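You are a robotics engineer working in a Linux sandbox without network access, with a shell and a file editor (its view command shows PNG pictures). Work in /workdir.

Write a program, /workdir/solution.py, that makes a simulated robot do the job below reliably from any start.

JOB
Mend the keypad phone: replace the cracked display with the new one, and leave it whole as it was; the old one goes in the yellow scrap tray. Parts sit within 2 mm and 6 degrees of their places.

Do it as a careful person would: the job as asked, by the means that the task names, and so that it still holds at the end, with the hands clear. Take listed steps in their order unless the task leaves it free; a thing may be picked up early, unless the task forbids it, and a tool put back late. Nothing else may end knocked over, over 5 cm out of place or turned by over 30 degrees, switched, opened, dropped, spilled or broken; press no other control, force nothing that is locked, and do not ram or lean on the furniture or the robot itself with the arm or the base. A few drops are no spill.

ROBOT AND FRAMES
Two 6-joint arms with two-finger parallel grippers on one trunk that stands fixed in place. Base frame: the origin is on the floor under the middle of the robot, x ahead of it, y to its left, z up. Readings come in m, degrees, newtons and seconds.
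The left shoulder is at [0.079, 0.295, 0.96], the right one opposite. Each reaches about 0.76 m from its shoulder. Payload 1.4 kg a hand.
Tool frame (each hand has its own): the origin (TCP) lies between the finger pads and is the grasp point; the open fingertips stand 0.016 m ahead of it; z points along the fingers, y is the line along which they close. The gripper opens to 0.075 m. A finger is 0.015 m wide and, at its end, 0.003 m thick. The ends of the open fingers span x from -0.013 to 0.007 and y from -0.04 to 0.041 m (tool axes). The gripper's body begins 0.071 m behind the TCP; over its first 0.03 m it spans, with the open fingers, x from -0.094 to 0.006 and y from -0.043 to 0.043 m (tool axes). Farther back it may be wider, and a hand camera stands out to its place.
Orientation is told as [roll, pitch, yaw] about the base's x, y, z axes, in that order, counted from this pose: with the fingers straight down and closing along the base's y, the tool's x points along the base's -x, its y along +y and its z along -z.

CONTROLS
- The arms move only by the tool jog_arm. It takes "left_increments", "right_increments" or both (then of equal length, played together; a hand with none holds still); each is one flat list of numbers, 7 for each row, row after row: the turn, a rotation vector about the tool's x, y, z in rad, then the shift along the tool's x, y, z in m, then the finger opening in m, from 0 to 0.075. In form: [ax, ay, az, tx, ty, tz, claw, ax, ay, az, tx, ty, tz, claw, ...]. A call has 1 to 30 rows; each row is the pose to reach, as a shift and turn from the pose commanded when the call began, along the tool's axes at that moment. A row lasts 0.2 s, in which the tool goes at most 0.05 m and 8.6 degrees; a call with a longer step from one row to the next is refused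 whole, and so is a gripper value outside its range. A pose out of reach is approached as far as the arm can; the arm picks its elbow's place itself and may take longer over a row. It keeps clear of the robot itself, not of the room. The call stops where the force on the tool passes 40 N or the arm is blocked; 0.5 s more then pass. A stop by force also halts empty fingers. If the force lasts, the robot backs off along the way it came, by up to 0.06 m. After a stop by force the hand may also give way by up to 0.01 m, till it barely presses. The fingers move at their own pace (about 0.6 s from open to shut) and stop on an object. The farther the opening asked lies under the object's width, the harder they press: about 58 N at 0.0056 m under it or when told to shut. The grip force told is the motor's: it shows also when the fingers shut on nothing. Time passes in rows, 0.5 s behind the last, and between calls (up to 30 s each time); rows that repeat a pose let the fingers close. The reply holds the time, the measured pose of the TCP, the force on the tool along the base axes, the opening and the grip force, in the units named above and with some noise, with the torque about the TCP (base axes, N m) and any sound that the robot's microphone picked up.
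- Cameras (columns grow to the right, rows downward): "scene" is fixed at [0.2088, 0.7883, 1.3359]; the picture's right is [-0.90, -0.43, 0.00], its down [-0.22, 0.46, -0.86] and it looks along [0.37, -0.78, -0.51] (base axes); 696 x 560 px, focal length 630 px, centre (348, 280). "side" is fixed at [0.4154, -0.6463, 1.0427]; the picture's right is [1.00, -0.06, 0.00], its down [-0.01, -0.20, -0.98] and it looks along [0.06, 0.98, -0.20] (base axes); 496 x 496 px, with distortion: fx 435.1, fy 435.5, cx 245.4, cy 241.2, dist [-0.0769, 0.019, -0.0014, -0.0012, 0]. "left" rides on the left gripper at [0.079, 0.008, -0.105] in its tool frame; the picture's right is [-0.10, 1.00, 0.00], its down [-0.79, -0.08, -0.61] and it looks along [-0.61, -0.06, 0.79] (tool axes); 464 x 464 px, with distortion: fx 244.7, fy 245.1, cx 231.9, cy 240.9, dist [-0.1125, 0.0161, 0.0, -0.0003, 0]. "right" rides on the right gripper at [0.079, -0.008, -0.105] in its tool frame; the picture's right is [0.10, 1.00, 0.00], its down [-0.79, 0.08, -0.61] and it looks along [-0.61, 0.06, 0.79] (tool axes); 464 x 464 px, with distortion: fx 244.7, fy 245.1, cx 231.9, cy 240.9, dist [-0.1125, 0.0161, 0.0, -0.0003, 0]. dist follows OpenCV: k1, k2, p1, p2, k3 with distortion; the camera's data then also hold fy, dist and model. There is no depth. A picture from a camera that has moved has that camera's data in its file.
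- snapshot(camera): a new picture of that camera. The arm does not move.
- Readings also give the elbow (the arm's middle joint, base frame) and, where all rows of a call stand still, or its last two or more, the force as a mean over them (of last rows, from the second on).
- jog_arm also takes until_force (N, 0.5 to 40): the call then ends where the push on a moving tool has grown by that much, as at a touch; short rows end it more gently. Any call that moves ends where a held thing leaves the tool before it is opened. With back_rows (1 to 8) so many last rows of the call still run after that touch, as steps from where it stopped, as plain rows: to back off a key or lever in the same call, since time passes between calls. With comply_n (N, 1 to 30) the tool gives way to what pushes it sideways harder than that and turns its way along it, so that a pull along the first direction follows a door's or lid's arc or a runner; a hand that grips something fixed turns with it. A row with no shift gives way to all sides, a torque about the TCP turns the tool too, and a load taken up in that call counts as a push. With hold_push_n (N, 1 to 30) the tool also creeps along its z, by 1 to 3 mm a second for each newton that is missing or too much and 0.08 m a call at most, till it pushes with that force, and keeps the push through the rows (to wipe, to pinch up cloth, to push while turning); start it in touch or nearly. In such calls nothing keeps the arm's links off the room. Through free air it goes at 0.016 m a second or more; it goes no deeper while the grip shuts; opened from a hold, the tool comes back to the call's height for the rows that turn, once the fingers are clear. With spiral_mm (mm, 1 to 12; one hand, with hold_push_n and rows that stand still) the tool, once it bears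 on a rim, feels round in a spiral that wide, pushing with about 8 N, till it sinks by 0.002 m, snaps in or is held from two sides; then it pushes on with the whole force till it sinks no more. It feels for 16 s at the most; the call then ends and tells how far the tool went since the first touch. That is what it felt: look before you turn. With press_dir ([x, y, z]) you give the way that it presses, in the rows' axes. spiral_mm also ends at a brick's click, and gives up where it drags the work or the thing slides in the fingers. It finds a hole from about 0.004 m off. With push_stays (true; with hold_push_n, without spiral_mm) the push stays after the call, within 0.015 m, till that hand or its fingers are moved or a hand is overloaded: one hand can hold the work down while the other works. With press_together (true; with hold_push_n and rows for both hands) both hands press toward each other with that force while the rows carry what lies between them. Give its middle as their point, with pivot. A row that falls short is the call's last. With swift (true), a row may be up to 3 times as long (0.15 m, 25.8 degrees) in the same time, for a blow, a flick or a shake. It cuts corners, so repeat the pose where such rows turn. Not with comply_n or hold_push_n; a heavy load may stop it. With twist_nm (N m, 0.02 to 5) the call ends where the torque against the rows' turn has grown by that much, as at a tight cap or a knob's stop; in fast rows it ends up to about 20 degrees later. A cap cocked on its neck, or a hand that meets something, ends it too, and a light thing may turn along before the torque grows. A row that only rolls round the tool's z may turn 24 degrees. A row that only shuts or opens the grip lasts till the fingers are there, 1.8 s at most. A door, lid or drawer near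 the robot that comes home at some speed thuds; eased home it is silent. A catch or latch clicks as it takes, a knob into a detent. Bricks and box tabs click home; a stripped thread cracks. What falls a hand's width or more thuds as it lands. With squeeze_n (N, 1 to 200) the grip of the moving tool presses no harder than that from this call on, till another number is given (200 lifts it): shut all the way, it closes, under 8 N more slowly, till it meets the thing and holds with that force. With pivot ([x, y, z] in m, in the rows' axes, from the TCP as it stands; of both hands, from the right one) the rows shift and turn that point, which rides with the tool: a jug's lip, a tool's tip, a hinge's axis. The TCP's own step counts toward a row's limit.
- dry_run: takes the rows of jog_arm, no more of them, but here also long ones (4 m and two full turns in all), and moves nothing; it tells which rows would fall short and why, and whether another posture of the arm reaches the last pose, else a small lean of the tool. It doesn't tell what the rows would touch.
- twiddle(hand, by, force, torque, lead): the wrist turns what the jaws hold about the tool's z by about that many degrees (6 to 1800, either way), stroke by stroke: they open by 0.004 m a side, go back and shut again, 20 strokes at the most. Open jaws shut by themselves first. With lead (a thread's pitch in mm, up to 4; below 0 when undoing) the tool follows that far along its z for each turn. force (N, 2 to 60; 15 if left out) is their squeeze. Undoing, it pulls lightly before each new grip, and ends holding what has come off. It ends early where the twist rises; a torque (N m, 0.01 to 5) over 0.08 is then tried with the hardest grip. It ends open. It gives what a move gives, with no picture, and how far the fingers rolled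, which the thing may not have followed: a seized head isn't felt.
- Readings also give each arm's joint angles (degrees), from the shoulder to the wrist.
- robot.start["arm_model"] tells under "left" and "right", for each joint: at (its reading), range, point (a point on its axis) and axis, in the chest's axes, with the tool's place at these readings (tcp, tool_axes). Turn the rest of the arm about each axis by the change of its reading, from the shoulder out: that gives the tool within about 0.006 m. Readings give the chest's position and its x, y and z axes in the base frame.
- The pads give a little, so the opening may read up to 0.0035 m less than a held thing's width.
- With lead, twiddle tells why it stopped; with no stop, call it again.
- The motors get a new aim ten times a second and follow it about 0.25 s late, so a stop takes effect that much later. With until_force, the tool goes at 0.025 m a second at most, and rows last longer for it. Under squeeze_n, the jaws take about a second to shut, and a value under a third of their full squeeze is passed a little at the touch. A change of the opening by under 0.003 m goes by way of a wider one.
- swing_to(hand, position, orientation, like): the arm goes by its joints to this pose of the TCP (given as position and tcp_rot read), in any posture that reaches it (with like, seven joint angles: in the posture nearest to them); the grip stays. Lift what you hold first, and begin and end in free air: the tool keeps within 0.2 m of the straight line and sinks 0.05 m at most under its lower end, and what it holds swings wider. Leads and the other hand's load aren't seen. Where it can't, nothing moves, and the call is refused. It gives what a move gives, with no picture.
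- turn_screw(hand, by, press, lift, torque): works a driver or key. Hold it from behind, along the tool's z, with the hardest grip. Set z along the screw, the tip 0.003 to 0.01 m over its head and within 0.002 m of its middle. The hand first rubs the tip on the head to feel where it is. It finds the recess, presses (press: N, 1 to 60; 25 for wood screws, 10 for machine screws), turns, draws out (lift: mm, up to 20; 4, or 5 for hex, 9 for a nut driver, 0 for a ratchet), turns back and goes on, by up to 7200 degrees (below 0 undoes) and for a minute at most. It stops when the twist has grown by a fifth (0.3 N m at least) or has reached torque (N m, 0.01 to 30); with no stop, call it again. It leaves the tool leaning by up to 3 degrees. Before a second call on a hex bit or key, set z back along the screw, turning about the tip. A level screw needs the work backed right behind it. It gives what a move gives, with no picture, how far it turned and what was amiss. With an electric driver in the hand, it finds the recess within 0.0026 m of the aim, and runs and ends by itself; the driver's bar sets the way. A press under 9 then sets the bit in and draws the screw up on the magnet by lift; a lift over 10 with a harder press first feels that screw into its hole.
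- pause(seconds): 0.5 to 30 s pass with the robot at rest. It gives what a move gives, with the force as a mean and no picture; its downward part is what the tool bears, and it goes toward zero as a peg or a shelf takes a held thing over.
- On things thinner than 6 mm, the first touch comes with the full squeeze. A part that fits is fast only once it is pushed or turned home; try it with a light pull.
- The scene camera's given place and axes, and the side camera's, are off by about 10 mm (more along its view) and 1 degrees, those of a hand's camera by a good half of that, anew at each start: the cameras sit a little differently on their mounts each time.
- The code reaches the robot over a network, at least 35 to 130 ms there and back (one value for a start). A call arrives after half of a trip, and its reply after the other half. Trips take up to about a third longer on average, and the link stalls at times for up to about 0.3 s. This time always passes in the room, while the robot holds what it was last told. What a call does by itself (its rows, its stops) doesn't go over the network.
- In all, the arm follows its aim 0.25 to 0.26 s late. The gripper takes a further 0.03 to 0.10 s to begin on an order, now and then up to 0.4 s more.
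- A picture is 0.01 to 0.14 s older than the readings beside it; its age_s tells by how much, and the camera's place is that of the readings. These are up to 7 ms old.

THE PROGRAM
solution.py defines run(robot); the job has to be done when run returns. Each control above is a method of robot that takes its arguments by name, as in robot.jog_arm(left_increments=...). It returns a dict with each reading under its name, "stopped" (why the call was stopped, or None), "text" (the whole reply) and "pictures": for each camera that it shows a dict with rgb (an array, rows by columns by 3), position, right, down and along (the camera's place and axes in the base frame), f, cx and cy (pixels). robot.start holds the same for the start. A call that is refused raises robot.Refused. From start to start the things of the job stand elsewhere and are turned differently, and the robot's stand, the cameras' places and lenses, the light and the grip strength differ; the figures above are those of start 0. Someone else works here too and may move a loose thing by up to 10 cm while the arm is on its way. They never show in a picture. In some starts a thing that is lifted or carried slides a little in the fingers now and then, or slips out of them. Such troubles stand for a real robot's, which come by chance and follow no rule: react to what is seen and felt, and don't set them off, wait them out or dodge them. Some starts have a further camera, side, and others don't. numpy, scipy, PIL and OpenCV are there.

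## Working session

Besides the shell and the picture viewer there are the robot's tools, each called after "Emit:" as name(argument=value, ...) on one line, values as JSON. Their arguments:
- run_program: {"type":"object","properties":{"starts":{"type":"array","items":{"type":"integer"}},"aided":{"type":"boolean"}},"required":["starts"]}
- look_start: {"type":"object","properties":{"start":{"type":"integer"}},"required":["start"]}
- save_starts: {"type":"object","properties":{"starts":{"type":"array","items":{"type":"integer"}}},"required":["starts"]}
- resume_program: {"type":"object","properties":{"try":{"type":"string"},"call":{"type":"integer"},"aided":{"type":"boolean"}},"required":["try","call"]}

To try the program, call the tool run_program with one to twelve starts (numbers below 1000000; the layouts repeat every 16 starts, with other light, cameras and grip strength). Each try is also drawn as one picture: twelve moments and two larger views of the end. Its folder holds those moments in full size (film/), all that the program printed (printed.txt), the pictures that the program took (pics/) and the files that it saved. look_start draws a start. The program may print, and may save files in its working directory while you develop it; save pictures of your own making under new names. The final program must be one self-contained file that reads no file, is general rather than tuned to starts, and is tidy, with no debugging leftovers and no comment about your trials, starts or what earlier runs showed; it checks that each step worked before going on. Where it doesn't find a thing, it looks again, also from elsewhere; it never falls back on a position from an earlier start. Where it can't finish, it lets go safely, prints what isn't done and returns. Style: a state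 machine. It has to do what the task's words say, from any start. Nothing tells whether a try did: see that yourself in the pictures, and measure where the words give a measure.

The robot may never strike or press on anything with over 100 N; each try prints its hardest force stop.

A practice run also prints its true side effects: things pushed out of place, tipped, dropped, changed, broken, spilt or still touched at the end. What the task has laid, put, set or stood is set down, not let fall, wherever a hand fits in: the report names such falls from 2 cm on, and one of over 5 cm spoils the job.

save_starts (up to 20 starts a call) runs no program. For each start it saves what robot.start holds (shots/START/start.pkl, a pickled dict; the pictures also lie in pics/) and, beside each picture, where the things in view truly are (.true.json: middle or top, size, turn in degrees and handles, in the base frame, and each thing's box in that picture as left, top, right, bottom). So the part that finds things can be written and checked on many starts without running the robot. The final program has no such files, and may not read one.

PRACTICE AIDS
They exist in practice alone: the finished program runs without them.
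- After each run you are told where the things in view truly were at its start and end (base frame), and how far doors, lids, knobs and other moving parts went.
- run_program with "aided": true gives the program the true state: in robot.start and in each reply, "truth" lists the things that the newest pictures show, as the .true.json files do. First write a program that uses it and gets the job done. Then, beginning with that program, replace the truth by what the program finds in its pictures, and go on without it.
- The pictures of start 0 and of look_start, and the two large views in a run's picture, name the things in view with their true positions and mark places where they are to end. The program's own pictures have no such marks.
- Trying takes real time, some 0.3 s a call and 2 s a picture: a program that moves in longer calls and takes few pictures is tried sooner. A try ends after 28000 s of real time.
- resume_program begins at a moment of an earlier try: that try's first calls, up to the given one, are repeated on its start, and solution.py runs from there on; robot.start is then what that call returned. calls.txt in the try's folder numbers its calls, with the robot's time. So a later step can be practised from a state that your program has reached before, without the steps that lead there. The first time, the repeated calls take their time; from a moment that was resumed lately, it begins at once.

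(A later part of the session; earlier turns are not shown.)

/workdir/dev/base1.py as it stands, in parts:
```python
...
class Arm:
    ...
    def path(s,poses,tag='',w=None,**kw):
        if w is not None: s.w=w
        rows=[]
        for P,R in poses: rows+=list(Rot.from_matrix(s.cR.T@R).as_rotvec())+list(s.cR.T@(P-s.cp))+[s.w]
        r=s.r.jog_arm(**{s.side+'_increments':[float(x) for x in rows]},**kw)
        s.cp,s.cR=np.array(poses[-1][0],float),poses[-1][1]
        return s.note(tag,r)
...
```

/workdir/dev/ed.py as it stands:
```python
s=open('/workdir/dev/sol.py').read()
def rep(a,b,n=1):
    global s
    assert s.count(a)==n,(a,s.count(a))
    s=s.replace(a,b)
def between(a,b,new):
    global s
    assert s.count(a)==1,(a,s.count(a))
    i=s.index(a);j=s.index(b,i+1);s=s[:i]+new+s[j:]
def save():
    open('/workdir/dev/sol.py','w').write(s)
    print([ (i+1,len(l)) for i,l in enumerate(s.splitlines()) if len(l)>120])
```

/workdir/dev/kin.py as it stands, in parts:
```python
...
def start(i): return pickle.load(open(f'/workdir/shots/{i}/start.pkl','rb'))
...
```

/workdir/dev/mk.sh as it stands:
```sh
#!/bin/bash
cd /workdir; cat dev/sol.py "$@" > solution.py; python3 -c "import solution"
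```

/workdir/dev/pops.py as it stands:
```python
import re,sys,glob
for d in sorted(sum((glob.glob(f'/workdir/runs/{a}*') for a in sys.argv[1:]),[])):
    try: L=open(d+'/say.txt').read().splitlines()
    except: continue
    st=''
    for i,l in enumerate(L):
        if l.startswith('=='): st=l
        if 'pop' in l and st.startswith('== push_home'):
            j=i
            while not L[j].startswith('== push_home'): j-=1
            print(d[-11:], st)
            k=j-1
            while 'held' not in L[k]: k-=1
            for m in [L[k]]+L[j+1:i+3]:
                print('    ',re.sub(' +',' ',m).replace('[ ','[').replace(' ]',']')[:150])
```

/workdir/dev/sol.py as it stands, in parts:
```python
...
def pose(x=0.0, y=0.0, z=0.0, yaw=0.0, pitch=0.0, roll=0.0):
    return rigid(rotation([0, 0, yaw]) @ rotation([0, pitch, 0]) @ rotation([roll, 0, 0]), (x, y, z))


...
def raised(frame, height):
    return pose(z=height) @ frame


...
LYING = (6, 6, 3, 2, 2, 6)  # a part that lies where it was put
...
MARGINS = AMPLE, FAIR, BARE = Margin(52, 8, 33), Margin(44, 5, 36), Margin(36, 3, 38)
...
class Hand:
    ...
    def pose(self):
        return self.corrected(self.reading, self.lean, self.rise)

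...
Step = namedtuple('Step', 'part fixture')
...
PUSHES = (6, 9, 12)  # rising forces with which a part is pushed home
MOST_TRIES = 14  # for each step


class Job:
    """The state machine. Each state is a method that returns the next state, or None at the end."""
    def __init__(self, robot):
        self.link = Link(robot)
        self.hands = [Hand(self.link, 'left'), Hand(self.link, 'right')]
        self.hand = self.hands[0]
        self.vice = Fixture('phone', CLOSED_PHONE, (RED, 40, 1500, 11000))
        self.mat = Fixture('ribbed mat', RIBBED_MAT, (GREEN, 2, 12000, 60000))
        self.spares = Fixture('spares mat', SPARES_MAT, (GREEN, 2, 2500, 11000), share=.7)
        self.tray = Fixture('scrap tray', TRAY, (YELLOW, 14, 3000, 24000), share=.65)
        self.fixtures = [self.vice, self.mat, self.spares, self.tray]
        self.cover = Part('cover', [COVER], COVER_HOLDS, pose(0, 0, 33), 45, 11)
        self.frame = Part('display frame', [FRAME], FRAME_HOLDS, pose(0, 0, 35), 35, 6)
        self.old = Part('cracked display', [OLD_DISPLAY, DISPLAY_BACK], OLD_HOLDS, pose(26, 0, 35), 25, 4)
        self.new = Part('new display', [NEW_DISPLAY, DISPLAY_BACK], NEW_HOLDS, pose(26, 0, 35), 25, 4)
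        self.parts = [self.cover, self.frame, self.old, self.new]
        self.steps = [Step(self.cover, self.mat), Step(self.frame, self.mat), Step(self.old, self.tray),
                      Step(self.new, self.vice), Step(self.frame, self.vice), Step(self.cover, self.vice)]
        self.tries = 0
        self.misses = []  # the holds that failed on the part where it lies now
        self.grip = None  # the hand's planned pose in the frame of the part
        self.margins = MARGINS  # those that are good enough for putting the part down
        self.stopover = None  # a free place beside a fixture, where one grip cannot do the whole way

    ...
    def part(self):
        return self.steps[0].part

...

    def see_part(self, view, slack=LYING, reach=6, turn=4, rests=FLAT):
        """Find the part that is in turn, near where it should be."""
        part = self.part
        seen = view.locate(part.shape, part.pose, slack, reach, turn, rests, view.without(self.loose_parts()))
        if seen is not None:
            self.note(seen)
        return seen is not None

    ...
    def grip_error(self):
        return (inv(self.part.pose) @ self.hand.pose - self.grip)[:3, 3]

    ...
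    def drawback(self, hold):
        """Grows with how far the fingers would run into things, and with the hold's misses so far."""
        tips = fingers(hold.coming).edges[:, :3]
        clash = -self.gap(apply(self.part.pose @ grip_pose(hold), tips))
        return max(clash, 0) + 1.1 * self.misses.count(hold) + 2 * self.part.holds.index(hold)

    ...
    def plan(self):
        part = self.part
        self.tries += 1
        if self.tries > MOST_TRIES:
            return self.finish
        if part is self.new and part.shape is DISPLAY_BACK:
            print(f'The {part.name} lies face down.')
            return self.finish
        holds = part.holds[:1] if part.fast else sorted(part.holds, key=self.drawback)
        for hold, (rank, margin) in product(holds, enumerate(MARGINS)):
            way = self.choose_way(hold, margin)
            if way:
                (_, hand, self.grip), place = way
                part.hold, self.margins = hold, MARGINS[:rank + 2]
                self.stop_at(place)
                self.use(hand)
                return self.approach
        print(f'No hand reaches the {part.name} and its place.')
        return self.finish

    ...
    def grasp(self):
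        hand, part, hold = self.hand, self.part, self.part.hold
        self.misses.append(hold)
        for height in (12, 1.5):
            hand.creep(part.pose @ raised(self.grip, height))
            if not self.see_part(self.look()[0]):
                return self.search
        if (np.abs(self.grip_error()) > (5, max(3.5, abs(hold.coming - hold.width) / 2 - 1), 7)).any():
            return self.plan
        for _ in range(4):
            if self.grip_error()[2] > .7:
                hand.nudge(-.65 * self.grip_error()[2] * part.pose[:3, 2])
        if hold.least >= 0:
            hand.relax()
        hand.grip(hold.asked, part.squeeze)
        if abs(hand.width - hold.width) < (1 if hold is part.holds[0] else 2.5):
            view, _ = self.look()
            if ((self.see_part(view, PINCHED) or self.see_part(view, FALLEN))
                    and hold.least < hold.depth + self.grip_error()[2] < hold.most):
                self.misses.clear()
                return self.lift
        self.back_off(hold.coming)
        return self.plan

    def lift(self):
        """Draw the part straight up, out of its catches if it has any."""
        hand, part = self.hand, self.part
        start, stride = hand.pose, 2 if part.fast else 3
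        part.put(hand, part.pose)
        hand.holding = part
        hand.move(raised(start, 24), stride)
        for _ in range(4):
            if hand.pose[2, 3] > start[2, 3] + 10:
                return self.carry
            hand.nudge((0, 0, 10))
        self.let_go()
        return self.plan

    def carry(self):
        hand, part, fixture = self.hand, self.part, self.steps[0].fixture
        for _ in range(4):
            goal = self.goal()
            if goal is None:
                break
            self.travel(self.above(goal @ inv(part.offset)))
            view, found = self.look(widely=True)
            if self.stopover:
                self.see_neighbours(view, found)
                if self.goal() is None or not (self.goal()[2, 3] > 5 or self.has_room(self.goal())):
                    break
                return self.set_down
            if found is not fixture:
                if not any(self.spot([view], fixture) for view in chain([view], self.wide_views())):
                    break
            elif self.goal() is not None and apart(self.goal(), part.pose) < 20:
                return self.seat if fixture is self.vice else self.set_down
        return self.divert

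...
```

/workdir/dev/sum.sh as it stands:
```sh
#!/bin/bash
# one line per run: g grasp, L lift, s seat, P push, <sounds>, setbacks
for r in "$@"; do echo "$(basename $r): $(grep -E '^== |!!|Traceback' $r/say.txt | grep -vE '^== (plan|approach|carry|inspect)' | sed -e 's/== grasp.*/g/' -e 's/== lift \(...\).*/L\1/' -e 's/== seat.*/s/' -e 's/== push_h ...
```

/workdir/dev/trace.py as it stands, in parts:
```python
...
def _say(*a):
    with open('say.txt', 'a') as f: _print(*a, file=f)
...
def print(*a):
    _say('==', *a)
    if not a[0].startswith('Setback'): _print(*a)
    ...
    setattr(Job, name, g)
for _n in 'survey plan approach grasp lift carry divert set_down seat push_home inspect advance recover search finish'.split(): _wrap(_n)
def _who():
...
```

```bash
cd /workdir && cat dev/gd.py; python3 dev/gd.py 043 038 037 036 035 | head -70; grep fingers runs/043_start153/say.txt runs/043_start144/say.txt runs/043_start120/say.txt runs/038_start113/say.txt
```

```text
import re,sys,glob,numpy as np,collections
R=collections.defaultdict(list)
for d in sorted(sum((glob.glob(f'/workdir/runs/{a}*') for a in sys.argv[1:]),[])):
    try: L=open(d+'/say.txt').read().splitlines()
    except: continue
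    part=None; done=0; alt=False
    for l in L:
        if l.startswith('== advance'): done+=1
        if 'hold ' in l: alt=' hold 1' in l
        if l.startswith('== grasp'): part=l[9:]; w=z=pre=None; zr=None
        elif l.startswith('==') and part:
            if w is not None and not alt: R[(done,part)].append((l.startswith('== lift'),w,z,pre))
            part=None
        if part:
            m=re.match(r'\d+ [lr] (\S+) t \S+ \[([^\]]*)\].* w (\S+) el',l)
            if m:
                zz=float(m.group(2).split()[2])
                if m.group(1)=='grasp.grip' and w is None: w=float(m.group(3)); pre=last+zz-zr
                if m.group(1)=='grasp.creep': zr=zz
            m=re.search(r'hand in part \[([^\]]*)\] grip \[([^\]]*)\]',l)
            if m:
                v=[float(x) for x in m.group(1).split()]; g=[float(x) for x in m.group(2).split()]
                last=v[2]-6.7*abs(np.sin(np.radians(g[4])))
                if w is not None: z=last
for k in sorted(R):
    a=R[k]; ok=[r for r in a if r[0]]
    print(k,'n',len(a),'ok',len(ok),'depth ok',np.percentile([r[2] for r in ok],[0,10,50,90,100]).round(1),'pre-post %.1f'%np.median([r[3]-r[2] for r in ok]))
    print('    fails',[(r[1],r[2] and round(r[2],1),round(r[3],1)) for r in a if not r[0]][:16])
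(0, 'cover') n 68 ok 60 depth ok [1.2 2.8 4.1 5.4 6.1] pre-post 0.6
    fails [(47.2, None, np.float64(1.2)), (47.4, np.float64(6.9), np.float64(7.5)), (46.9, np.float64(7.6), np.float64(7.8)), (47.1, None, np.float64(4.9)), (47.2, None, np.float64(4.8)), (46.9, None, np.float64(4.6)), (47.4, None, np.float64(4.5)), (46.9, None, np.float64(4.7))]
(1, 'display frame') n 86 ok 63 depth ok [1.3 1.9 2.9 3.7 3.9] pre-post 0.5
    fails [(43.8, None, np.float64(2.1)), (39.3, np.float64(6.0), np.float64(6.1)), (39.1, np.float64(4.6), np.float64(5.2)), (39.2, np.float64(4.1), np.float64(3.9)), (39.4, np.float64(4.1), np.float64(4.1)), (39.1, np.float64(5.2), np.float64(5.9)), (39.0, np.float64(5.0), np.float64(6.5)), (38.8, np.float64(4.7), np.float64(4.6)), (43.8, None, np.float64(1.8)), (43.7, None, np.float64(0.1)), (39.0, np.float64(6.0), np.float64(4.9)), (43.7, None, np.float64(0.6)), (43.8, None, np.float64(2.0)), (38.9, np.float64(4.7), np.float64(5.1)), (43.9, None, np.float64(1.6)), (43.8, None, np.float64(3.3))]
(2, 'cracked display') n 85 ok 76 depth ok [-0.5  0.9  1.4  2.1  3. ] pre-post 0.0
    fails [(37.9, None, np.float64(1.8)), (37.8, None, np.float64(1.7)), (37.6, None, np.float64(1.6)), (21.2, None, np.float64(1.4)), (20.8, None, np.float64(-0.6)), (20.9, None, np.float64(-0.9)), (20.5, None, np.float64(5.0)), (20.7, None, np.float64(-0.4)), (32.9, np.float64(3.1), np.float64(2.6))]
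(3, 'new display') n 81 ok 70 depth ok [0.4 0.9 1.8 2.5 3.1] pre-post 0.7
    fails [(32.5, np.float64(3.5), np.float64(3.7)), (32.7, np.float64(-0.7), np.float64(0.3)), (32.6, np.float64(0.2), np.float64(0.9)), (33.1, np.float64(-0.1), np.float64(0.5)), (33.3, np.float64(-0.9), np.float64(0.9)), (33.0, np.float64(-0.4), np.float64(0.2)), (33.2, np.float64(-0.2), np.float64(0.7)), (32.8, np.float64(3.2), np.float64(4.5)), (32.9, np.float64(-0.5), np.float64(0.8)), (33.1, np.float64(0.1), np.float64(2.4)), (20.8, None, np.float64(5.0))]
(4, 'display frame') n 80 ok 74 depth ok [1.  1.5 2.7 3.5 3.9] pre-post 0.9
    fails [(39.3, np.float64(4.2), np.float64(4.9)), (38.6, np.float64(5.3), np.float64(5.8)), (43.8, None, np.float64(1.2)), (38.7, np.float64(4.8), np.float64(5.3)), (39.2, np.float64(4.6), np.float64(5.6)), (39.2, np.float64(4.8), np.float64(5.1))]
(5, 'cover') n 66 ok 63 depth ok [0.9 2.3 3.7 4.6 5.9] pre-post 1.1
    fails [(47.0, np.float64(7.5), np.float64(7.9)), (47.2, np.float64(0.2), np.float64(1.3)), (47.0, np.float64(6.7), np.float64(7.1))]
runs/043_start153/say.txt:      0 fingers reach 24 OK 92/92 x8 d [ 7.4  3.  -8.7 -0.3 -0.5  0. ] 6.0
runs/043_start153/say.txt:      0 fingers reach 24 OK 92/92 x8 d [ 4.  -2.1  3.1  0.8 -0.3 -0.6] 6.1
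runs/043_start144/say.txt:      0 fingers reach 24 OK 92/92 x8 d [ 4.3  2.2 -1.   0.3 -0.5 -0.3] 5.2
runs/043_start144/say.txt:      0 fingers reach 24 OK 92/92 x8 d [-2.4 -7.5 -1.3 -0.5  0.7 -0. ] 2.8
runs/043_start120/say.txt:      0 fingers reach 24 OK 88/92 x8 d [ 2.3  5.7 -7.7  0.6 -0.  -0.3] 15.1
runs/043_start120/say.txt:      0 fingers reach 24 OK 89/92 x8 d [-3.3 -2.2 12.2  0.2  0.3  0.1] 11.7
runs/038_start113/say.txt:      0 fingers reach 24 OK 92/92 x8 d [ 2.6 -0.9 -6.1 -0.5  0.1 -0.1] 1.3
runs/038_start113/say.txt:      0 fingers reach 24 OK 91/92 x8 d [-0.2  3.4 -2.5  0.5  0.1  0.1] 1.8
```

```bash
cd /workdir && for r in 043_start132 043_start160 038_start117 043_start153 038_start121; do echo $r; grep -B5 "== search" runs/$r/say.txt | grep -v swing | sed -e 's/grip \[.*rise/rise/' -e 's/  */ /g' -e 's/\[ /[/g' -e 's/ \]/]/g' -e 's/ lag.*//' | cut -c1-130; done
```

```text
043_start132
6 l approach.travel t 24.2 [505.1 73.1 70.9 -0.1 -12. 2.] err [-2.4 -0.6 -0.1]
 7 VICE reach 35 FAIL 74/113 x22 d [-14.1 -40. 11.7 -5.3 -1.7 -0.2] 5.7
 7 VICE reach 120 FAIL 76/113 x10 d [-8.5 -44.5 6.1 -3.1 -1.6 -0.4] 2.7
 7 COVER reach 25 FAIL 49/142 uneven x10 d [-20.5 1.6 11.5 -2.1 0.1 0.] 0.6
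== search cover
043_start160
 hand in part [9.2 -2.6 54. -0.7 -1.9 -2.7] rise -5.4 lean [-1.7 0.9 -0.]
== grasp cracked display
95 r grasp.creep t 209.2 [411.6 44. 10.7 0. -2. -61.2] err [1.4 -0.9 0.3]
 96 SPARES_MAT reach 8 OK 19/22 x3 d [9.1 -0.1 0. 0. -0. -0.4] 0.2
 96 OLD_DISPLAY reach 6 FAIL 68/110 uneven x3 d [-1.7 -4.5 0.4 -0.2 -0.3 -0.3] 0.3
== search cracked display
038_start117
 hand in part [10.1 -5.9 71.5 -2.1 2.3 -1.7] rise -3.9 lean [1. 1.9 0.]
== grasp cracked display
88 r grasp.creep t 176.0 [450.6 15.1 13.8 0.2 -0.6 -52.3] err [0.5 -0.3 1.2]
 89 VICE reach 8 OK 89/94 x4 d [2.9 9.6 1.1 0.3 -0.3 1.7] 0.2
 89 OLD_DISPLAY reach 6 FAIL 69/118 uneven x2 d [3.3 -5.9 -1.8 1.2 -1.2 -0.4] 0.1
== search cracked display
--
121 r back_off.move t 226.5 [580. -131.7 42.6 0.6 -18.5 17.1] err [-3.8 0.6 -5.4]
== inspect cracked display
 122 TRAY reach 35 OK 77/77 x1 d [-1.3 -0.3 0.6 -0.1 0.3 0.1] 0.0
 122 OLD_DISPLAY reach 20 FAIL 75/118 uneven x7 d [-5. -0.2 -3.6 -0.5 0.2 -1.2] 0.2
 122 OLD_DISPLAY reach 40 FAIL 77/118 uneven x7 d [-4.5 -0.1 -4.7 -0.5 -0.7 -0.7] 0.3
== search cracked display
043_start153
== approach cracked display
188 r approach.travel t 368.2 [568.2 -81.8 56.7 -0. -31.9 -33.5] err [-0.9 0. -3.5]
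 189 TRAY reach 35 OK 97/97 x1 d [3. 0.6 -1.7 -0.1 1.5 -0.4] 0.1
 189 OLD_DISPLAY reach 25 FAIL 53/118 x8 d [-12.6 0.3 -14.6 -1.3 0.5 -1.] 0.6
== search cracked display
038_start121
45 l lift.move t 65.5 [505.2 154.1 59.8 0.1 -7.7 -1.2] err [-1.3 1. -2.3]
== Setback: the arm stopped: stopped in row 13 (left hand): the held thing left the tool; the commanded pose is now the measured o
== recover display frame
46 l still_holds.grip t 66.5 [505.2 154.2 59.8 0.1 -7.7 -1.2]
== search display frame
--
166 l back_off.move t 275.9 [565.7 -69.2 42.2 -34.8 1.8 53.7] err [0.1 1.7 -5.8]
== inspect cracked display
 167 TRAY reach 35 OK 87/90 x4 d [-6.7 0.3 0.6 -0.1 0.1 -0.] 0.1
 167 OLD_DISPLAY reach 20 FAIL 51/118 uneven x7 d [12.7 -2.6 -9.4 -0.4 -0.9 -10.2] 0.2
 167 OLD_DISPLAY reach 40 FAIL 70/118 x7 d [11.4 -9.7 1.1 -9.4 28.3 -14.3] 0.3
== search cracked display
```

```bash
cd /workdir && for r in $(grep -l "snap, snap" runs/0[2-4]*/say.txt); do dev/sum.sh $(dirname $r) | cut -c1-600; done; python3 dev/pops.py 043 | tail -12
```

```text
035_start76:  g Lcov <pop> d | g Ldis <pop> {LOST} SEARCH {FOUND  phone [-12, 52, 7, -15, -1, -2]} {ALT} g Ldis d | g Lcra <pop> d | g Lnew s P <snap> | g Ldis s P <pop> <snap, snap> | g Lcov s P <snap> | END 
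035_start79:  g Lcov <pop> d | g <pop> g <snap> Ldis <pop> d | g <pop> Lcra d | g Lnew s P <snap> <pop> g Lnew s P <snap> | g Ldis s P <snap> | g Lcov s P <pop> <snap, snap> | END 
      seat error [-0.8 -0. -1.2 -0. 0.7 -0.1]
      !! 172 jog_arm ['heard: snap'] None
     172 l push_home.press t 360.0 [506.1 99.3 35.4 -1.4 -11.4 -4.1] lag [28.4 -14.6 39.8] F [-1.3, 0.8, 12.1] w 39.4 el 67
      !! 173 jog_arm ['heard: pop'] None
     173 l push_home.press t 362.1 [506.4 98.5 36.4 -1.4 -11.6 -4.2] lag [14.2 -7.7 21.9] F [-3.8, 1.3, 5.8] w 39.4 el 67
      174 FRAME reach 15 OK 158/160 x1 d [0.5 -0.1 -0.4 -0.2 -0.9 -0.] 0.1
      held [16.9 0.2 2.8 -1.4 -11.3 -0.5]
      174 VICE reach 8 OK 122/122 x1 d [-0.8 -0.5 -1.2 0.1 0.2 -0.] 0.1
      seat error [0.2 0. -0.3 -0.1 -0.5 -0.1]
      !! 175 jog_arm ['heard: pop'] None
     175 l back_off.grip t 363.6 [507.1 95.9 38.4 -2.3 -12. -3.9] lag [15. -10.3 22.7] F [0.1, -0.9, 5.1] w 53.0 el 67
     176 swing [503.9 96.8 792.8] [-2.6 -12.7 -3.8] -> [504.3 95.7 794.1] [-2.7, -12.8, -3.8] 364.4
```

```bash
cd /workdir && cat > /tmp/e.py <<'EOF'
import sys;sys.path.insert(0,'dev')
from ed import *
rep("""            if hand.pose[2, 3] > start[2, 3] + 10:
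                return self.carry
""","""            if hand.pose[2, 3] > start[2, 3] + 10:
                return self.go_back if self.link.catches < 0 and self.steps[0].fixture is self.vice else self.carry
""")
rep("""    def carry(self):
""",'''    def go_back(self):
        """More catches have popped than snapped, so the part beneath has come loose: seat that one anew."""
        beneath = {self.cover: self.frame, self.frame: self.new}.get(self.part)
        if beneath and self.returns < MOST_RETURNS:
            self.steps[:0] = [Step(self.part, self.mat), Step(beneath, self.vice)]
            self.returns, self.stopover = self.returns + 1, None
        elif beneath:
            print(f'Not sure that all is fast under the {self.part.name}.')
        self.link.catches = 0
        return self.carry

    def carry(self):
''')
rep("MOST_TRIES = 14  # for each step\n","MOST_TRIES = 14  # for each step\nMOST_RETURNS = 3  # to an earlier step\n")
rep("""        self.tries = 0
        self.misses = []  # the holds that failed on the part where it lies now
""","""        self.tries = self.returns = 0
        self.misses = []  # the holds that failed on the part where it lies now
        self.excess = 0.0  # by how much the fingertips have proved to reach deeper there than they seem to
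""")
rep("1.1 * self.misses.count(hold)",".7 * self.misses.count(hold)")
rep("""                (_, hand, self.grip), place = way
                part.hold, self.margins = hold, MARGINS[:rank + 2]
""","""                (_, hand, grip), place = way
                part.hold, self.grip, self.margins = hold, raised(grip, self.excess), MARGINS[:rank + 2]
""")
rep("""                self.misses.clear()
                return self.lift
""","""                self.misses, self.excess = [], 0.0
                return self.lift
        elif hand.width > hold.width + 3 and hold is part.holds[0]:
            self.excess = min(2.0, self.excess + np.clip(hold.depth + self.grip_error()[2] - 1, 0, 1))
""")
rep("def see_part(self, view, slack=LYING, reach=6, turn=4","def see_part(self, view, slack=LYING, reach=12, turn=4")
save()
EOF
python3 /tmp/e.py && sed -i "s/carry divert/carry go_back divert/" dev/trace.py && cat dev/drop.py
```

```text
[]


# ======== dev: emulated slips
_rng = np.random.default_rng()
_ARM, _DONE = [False], set()
DROP_P, NEAR_PHONE = 0.5, True
_c2 = Link.call
def _c3(self, name, **k):
    key = next((a for a in k if a.endswith('_increments')), None)
    if name == 'jog_arm' and _ARM[0] and len(k[key]) >= 7 * 6:
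        _ARM[0] = False
        rows = np.reshape(k[key], (-1, 7)).copy(); n = len(rows); i = int(_rng.integers(0, n))
        if NEAR_PHONE: i = int(_rng.integers(0, 3)) if len(_J[0].steps) > 3 else max(0, n - 1 - int(_rng.integers(1, 5)))
        rows = np.r_[rows, rows[[-1] * 6]][:i + 6]
        rows[i:i + 2, 6] += .02
        k[key] = rows.ravel().tolist()
        r = dict(_c2(self, name, **k)); r['stopped'] = 'emulated slip, left the tool'
        _say('== DROP row', i, 'of', n)
        return r
    return _c2(self, name, **k)
Link.call = _c3
_carry = Job.carry
def _k(self):
    if len(self.steps) not in _DONE:
        _DONE.add(len(self.steps)); _ARM[0] = _rng.random() < DROP_P
    try: return _carry(self)
    finally: _ARM[0] = False
Job.carry = _k
```

```bash
cd /workdir && cat > dev/pop.py <<'EOF'


# ======== dev: an emulated stray pop
_WHICH = [np.random.default_rng().choice(['cover', 'display frame'])]
_ins = Job.inspect
def _i(self):
    if _WHICH and self.part.name == _WHICH[0] and self.steps[0].fixture is self.vice:
        _WHICH.pop(); self.link.catches -= 1; _say('== STRAY')
    return _ins(self)
Job.inspect = _i
EOF
dev/mk.sh dev/trace.py dev/pop.py
```

```text
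(no output)
```

Emit:
run_program(starts=[153,165,109,144])

```text
start 153: the program ran to its end; ended at 972 s after 608 calls; force stops 0; side effects: none; picture: runs/044_start153/film.png
truly, at the start (base frame, m): rubber keypad middle [0.468, 0.15, 0.78], turned -90.0 degrees; new display middle [0.36, 0.006, 0.756], turned -118.0 degrees; red front cover middle [0.49, 0.15, 0.777], turned -90.0 degrees; cracked display middle [0.516, 0.15, 0.777], turned -90.0 degrees; yellow scrap tray top [0.574, -0.079, 0.744], turned -105.0 degrees; green spares mat middle [0.36, 0.006, 0.747], turned -118.0 degrees; green ribbed mat middle [0.429, 0.339, 0.749], turned -75.0 degrees; yellow scrap tray middle [0.574, -0.079, 0.754], turned -105.0 degrees
truly, at the end (base frame, m): rubber keypad middle [0.468, 0.15, 0.78], turned -90.0 degrees; new display middle [0.516, 0.15, 0.777], turned -89.0 degrees; steel display frame middle [0.49, 0.15, 0.777], turned -90.0 degrees; red front cover middle [0.49, 0.15, 0.779], turned -90.0 degrees; cracked display middle [0.565, -0.074, 0.746], turned -126.0 degrees; yellow scrap tray top [0.57, -0.082, 0.744], turned -104.0 degrees; green ribbed mat middle [0.429, 0.339, 0.749], turned -75.0 degrees; green spares mat middle [0.36, 0.006, 0.747], turned -118.0 degrees; yellow scrap tray middle [0.57, -0.082, 0.754], turned -104.0 degrees

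start 165: the program ran to its end; ended at 576 s after 316 calls; force stops 0; side effects: none; picture: runs/044_start165/film.png
truly, at the start (base frame, m): rubber keypad middle [0.468, 0.1, 0.78], turned -90.0 degrees; new display middle [0.391, -0.059, 0.756], turned -81.0 degrees; steel display frame middle [0.49, 0.1, 0.777], turned -90.0 degrees; red front cover middle [0.49, 0.1, 0.777], turned -90.0 degrees; cracked display middle [0.516, 0.1, 0.777], turned -90.0 degrees; yellow scrap tray top [0.594, -0.131, 0.744], turned -72.0 degrees; green spares mat middle [0.391, -0.059, 0.747], turned -81.0 degrees; yellow scrap tray middle [0.594, -0.131, 0.754], turned -72.0 degrees; green ribbed mat middle [0.548, 0.363, 0.749], turned -104.0 degrees
truly, at the end (base frame, m): rubber keypad middle [0.468, 0.1, 0.78], turned -90.0 degrees; new display middle [0.516, 0.1, 0.777], turned -90.0 degrees; steel display frame middle [0.49, 0.1, 0.777], turned -90.0 degrees; red front cover middle [0.49, 0.1, 0.777], turned -90.0 degrees; cracked display middle [0.585, -0.136, 0.746], turned -70.0 degrees; yellow scrap tray top [0.593, -0.132, 0.744], turned -73.0 degrees; green ribbed mat middle [0.548, 0.363, 0.749], turned -104.0 degrees; green spares mat middle [0.391, -0.059, 0.747], turned -81.0 degrees; yellow scrap tray middle [0.593, -0.132, 0.754], turned -73.0 degrees

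start 109: the program ran to its end; ended at 416 s after 278 calls; force stops 0; side effects: none; picture: runs/044_start109/film.png
truly, at the start (base frame, m): rubber keypad middle [0.418, 0.0, 0.78], turned -90.0 degrees; new display middle [0.363, -0.223, 0.756], turned -81.0 degrees; steel display frame middle [0.44, 0.0, 0.777], turned -90.0 degrees; red front cover middle [0.44, 0.0, 0.777], turned -90.0 degrees; cracked display middle [0.466, 0.0, 0.777], turned -90.0 degrees; yellow scrap tray top [0.55, -0.152, 0.744], turned -112.0 degrees; green spares mat middle [0.363, -0.223, 0.747], turned -81.0 degrees; green ribbed mat middle [0.451, 0.238, 0.749], turned -79.0 degrees; yellow scrap tray middle [0.55, -0.152, 0.754], turned -112.0 degrees
truly, at the end (base frame, m): rubber keypad middle [0.418, 0.0, 0.78], turned -90.0 degrees; new display middle [0.466, 0.0, 0.777], turned -90.0 degrees; steel display frame middle [0.44, 0.0, 0.777], turned -90.0 degrees; red front cover middle [0.44, 0.0, 0.777], turned -90.0 degrees; cracked display middle [0.543, -0.156, 0.746], turned -75.0 degrees; yellow scrap tray top [0.552, -0.155, 0.744], turned -111.0 degrees; green spares mat middle [0.363, -0.223, 0.747], turned -81.0 degrees; green ribbed mat middle [0.451, 0.238, 0.749], turned -79.0 degrees; yellow scrap tray middle [0.552, -0.155, 0.754], turned -111.0 degrees

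start 144: the program ran to its end; ended at 775 s after 462 calls; force stops 0; side effects: none; picture: runs/044_start144/film.png
truly, at the start (base frame, m): rubber keypad middle [0.518, 0.2, 0.78], turned -90.0 degrees; new display middle [0.448, -0.02, 0.756], turned -63.0 degrees; red front cover middle [0.54, 0.2, 0.777], turned -90.0 degrees; cracked display middle [0.566, 0.2, 0.777], turned -90.0 degrees; yellow scrap tray top [0.586, -0.029, 0.744], turned -81.0 degrees; green spares mat middle [0.448, -0.02, 0.747], turned -63.0 degrees; yellow scrap tray middle [0.586, -0.029, 0.754], turned -81.0 degrees; green ribbed mat middle [0.548, 0.462, 0.749], turned -89.0 degrees
truly, at the end (base frame, m): rubber keypad middle [0.518, 0.2, 0.78], turned -90.0 degrees; new display middle [0.566, 0.2, 0.777], turned -90.0 degrees; steel display frame middle [0.54, 0.2, 0.777], turned -90.0 degrees; red front cover middle [0.54, 0.2, 0.777], turned -90.0 degrees; cracked display middle [0.579, -0.034, 0.746], turned -61.0 degrees; yellow scrap tray top [0.586, -0.029, 0.744], turned -81.0 degrees; green ribbed mat middle [0.548, 0.462, 0.749], turned -89.0 degrees; green spares mat middle [0.448, -0.02, 0.747], turned -63.0 degrees
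```

```bash
cd /workdir; cp dev/sol.py dev/sol_v7.py; ls runs | tail -15; dev/sum.sh runs/044*
```

```text
043_start118
043_start119
043_start120
043_start132
043_start137
043_start144
043_start148
043_start149
043_start153
043_start160
043_start165
044_start109
044_start144
044_start153
044_start165
044_start109:  g Lcov <pop> d | g g Ldis <pop> d | g <pop> Lcra d | g Lnew s P <snap> | g Ldis s P <snap> {STRAY} g Ldis <pop> {go_back display frame} d | g Lnew <pop> {go_back new display} s P <snap> | g Ldis s P {the display frame catches on its way down.} s P <snap> | g Lcov s P <snap> | END 
044_start144:  g Lcov <pop> d | g <pop> Ldis d | g <pop> Lcra d g Lcra d | g g g {ALT} g Lnew d g g Lnew s P <snap> | g Ldis s P <snap> | g Lcov s P <snap> {STRAY} g Lcov <pop> {go_back cover} {divert cover} d g Lcov d | g g Ldis <pop> {go_back display frame} d | g Lnew <pop> {go_back new display} s P <snap> | g Ldis s P {the display frame catches on its way down.} s P <snap> | g Lcov s P <snap> | END 
044_start153:  g Lcov <pop> d | g g Ldis <pop> d | g <pop> g g g Lcra d g Lcra d | g Lnew s P <snap> | g Ldis s P <snap> | g Lcov s P <pop> <snap> {STRAY} g Lcov {go_back cover} d | g g Ldis <pop> {go_back display frame} d | g g g <pop> g g <pop> g <snap> g g Lnew <pop> {go_back new display} s P <snap> <pop> g Lnew s P <snap> | g Ldis s P g <snap> Ldis <pop> s P <snap> <pop> g <snap> Ldis <pop> s P <snap> | g Lcov s P <pop> <snap> <snap> | END 
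044_start165:  g Lcov <pop> d | g Ldis <pop> d | g <pop> Lcra {divert cracked display} d g SEARCH {FOUND  phone [-175, -9, 0, 0, -1, 29]} g Lcra d | g Lnew s P <snap> | g Ldis s P <snap> {STRAY} g <pop> Ldis {go_back display frame} {divert display frame} d g Ldis d | g Lnew <pop> {go_back new display} s P <snap> | g Ldis s P <snap> | g Lcov s P <snap> | END 
```

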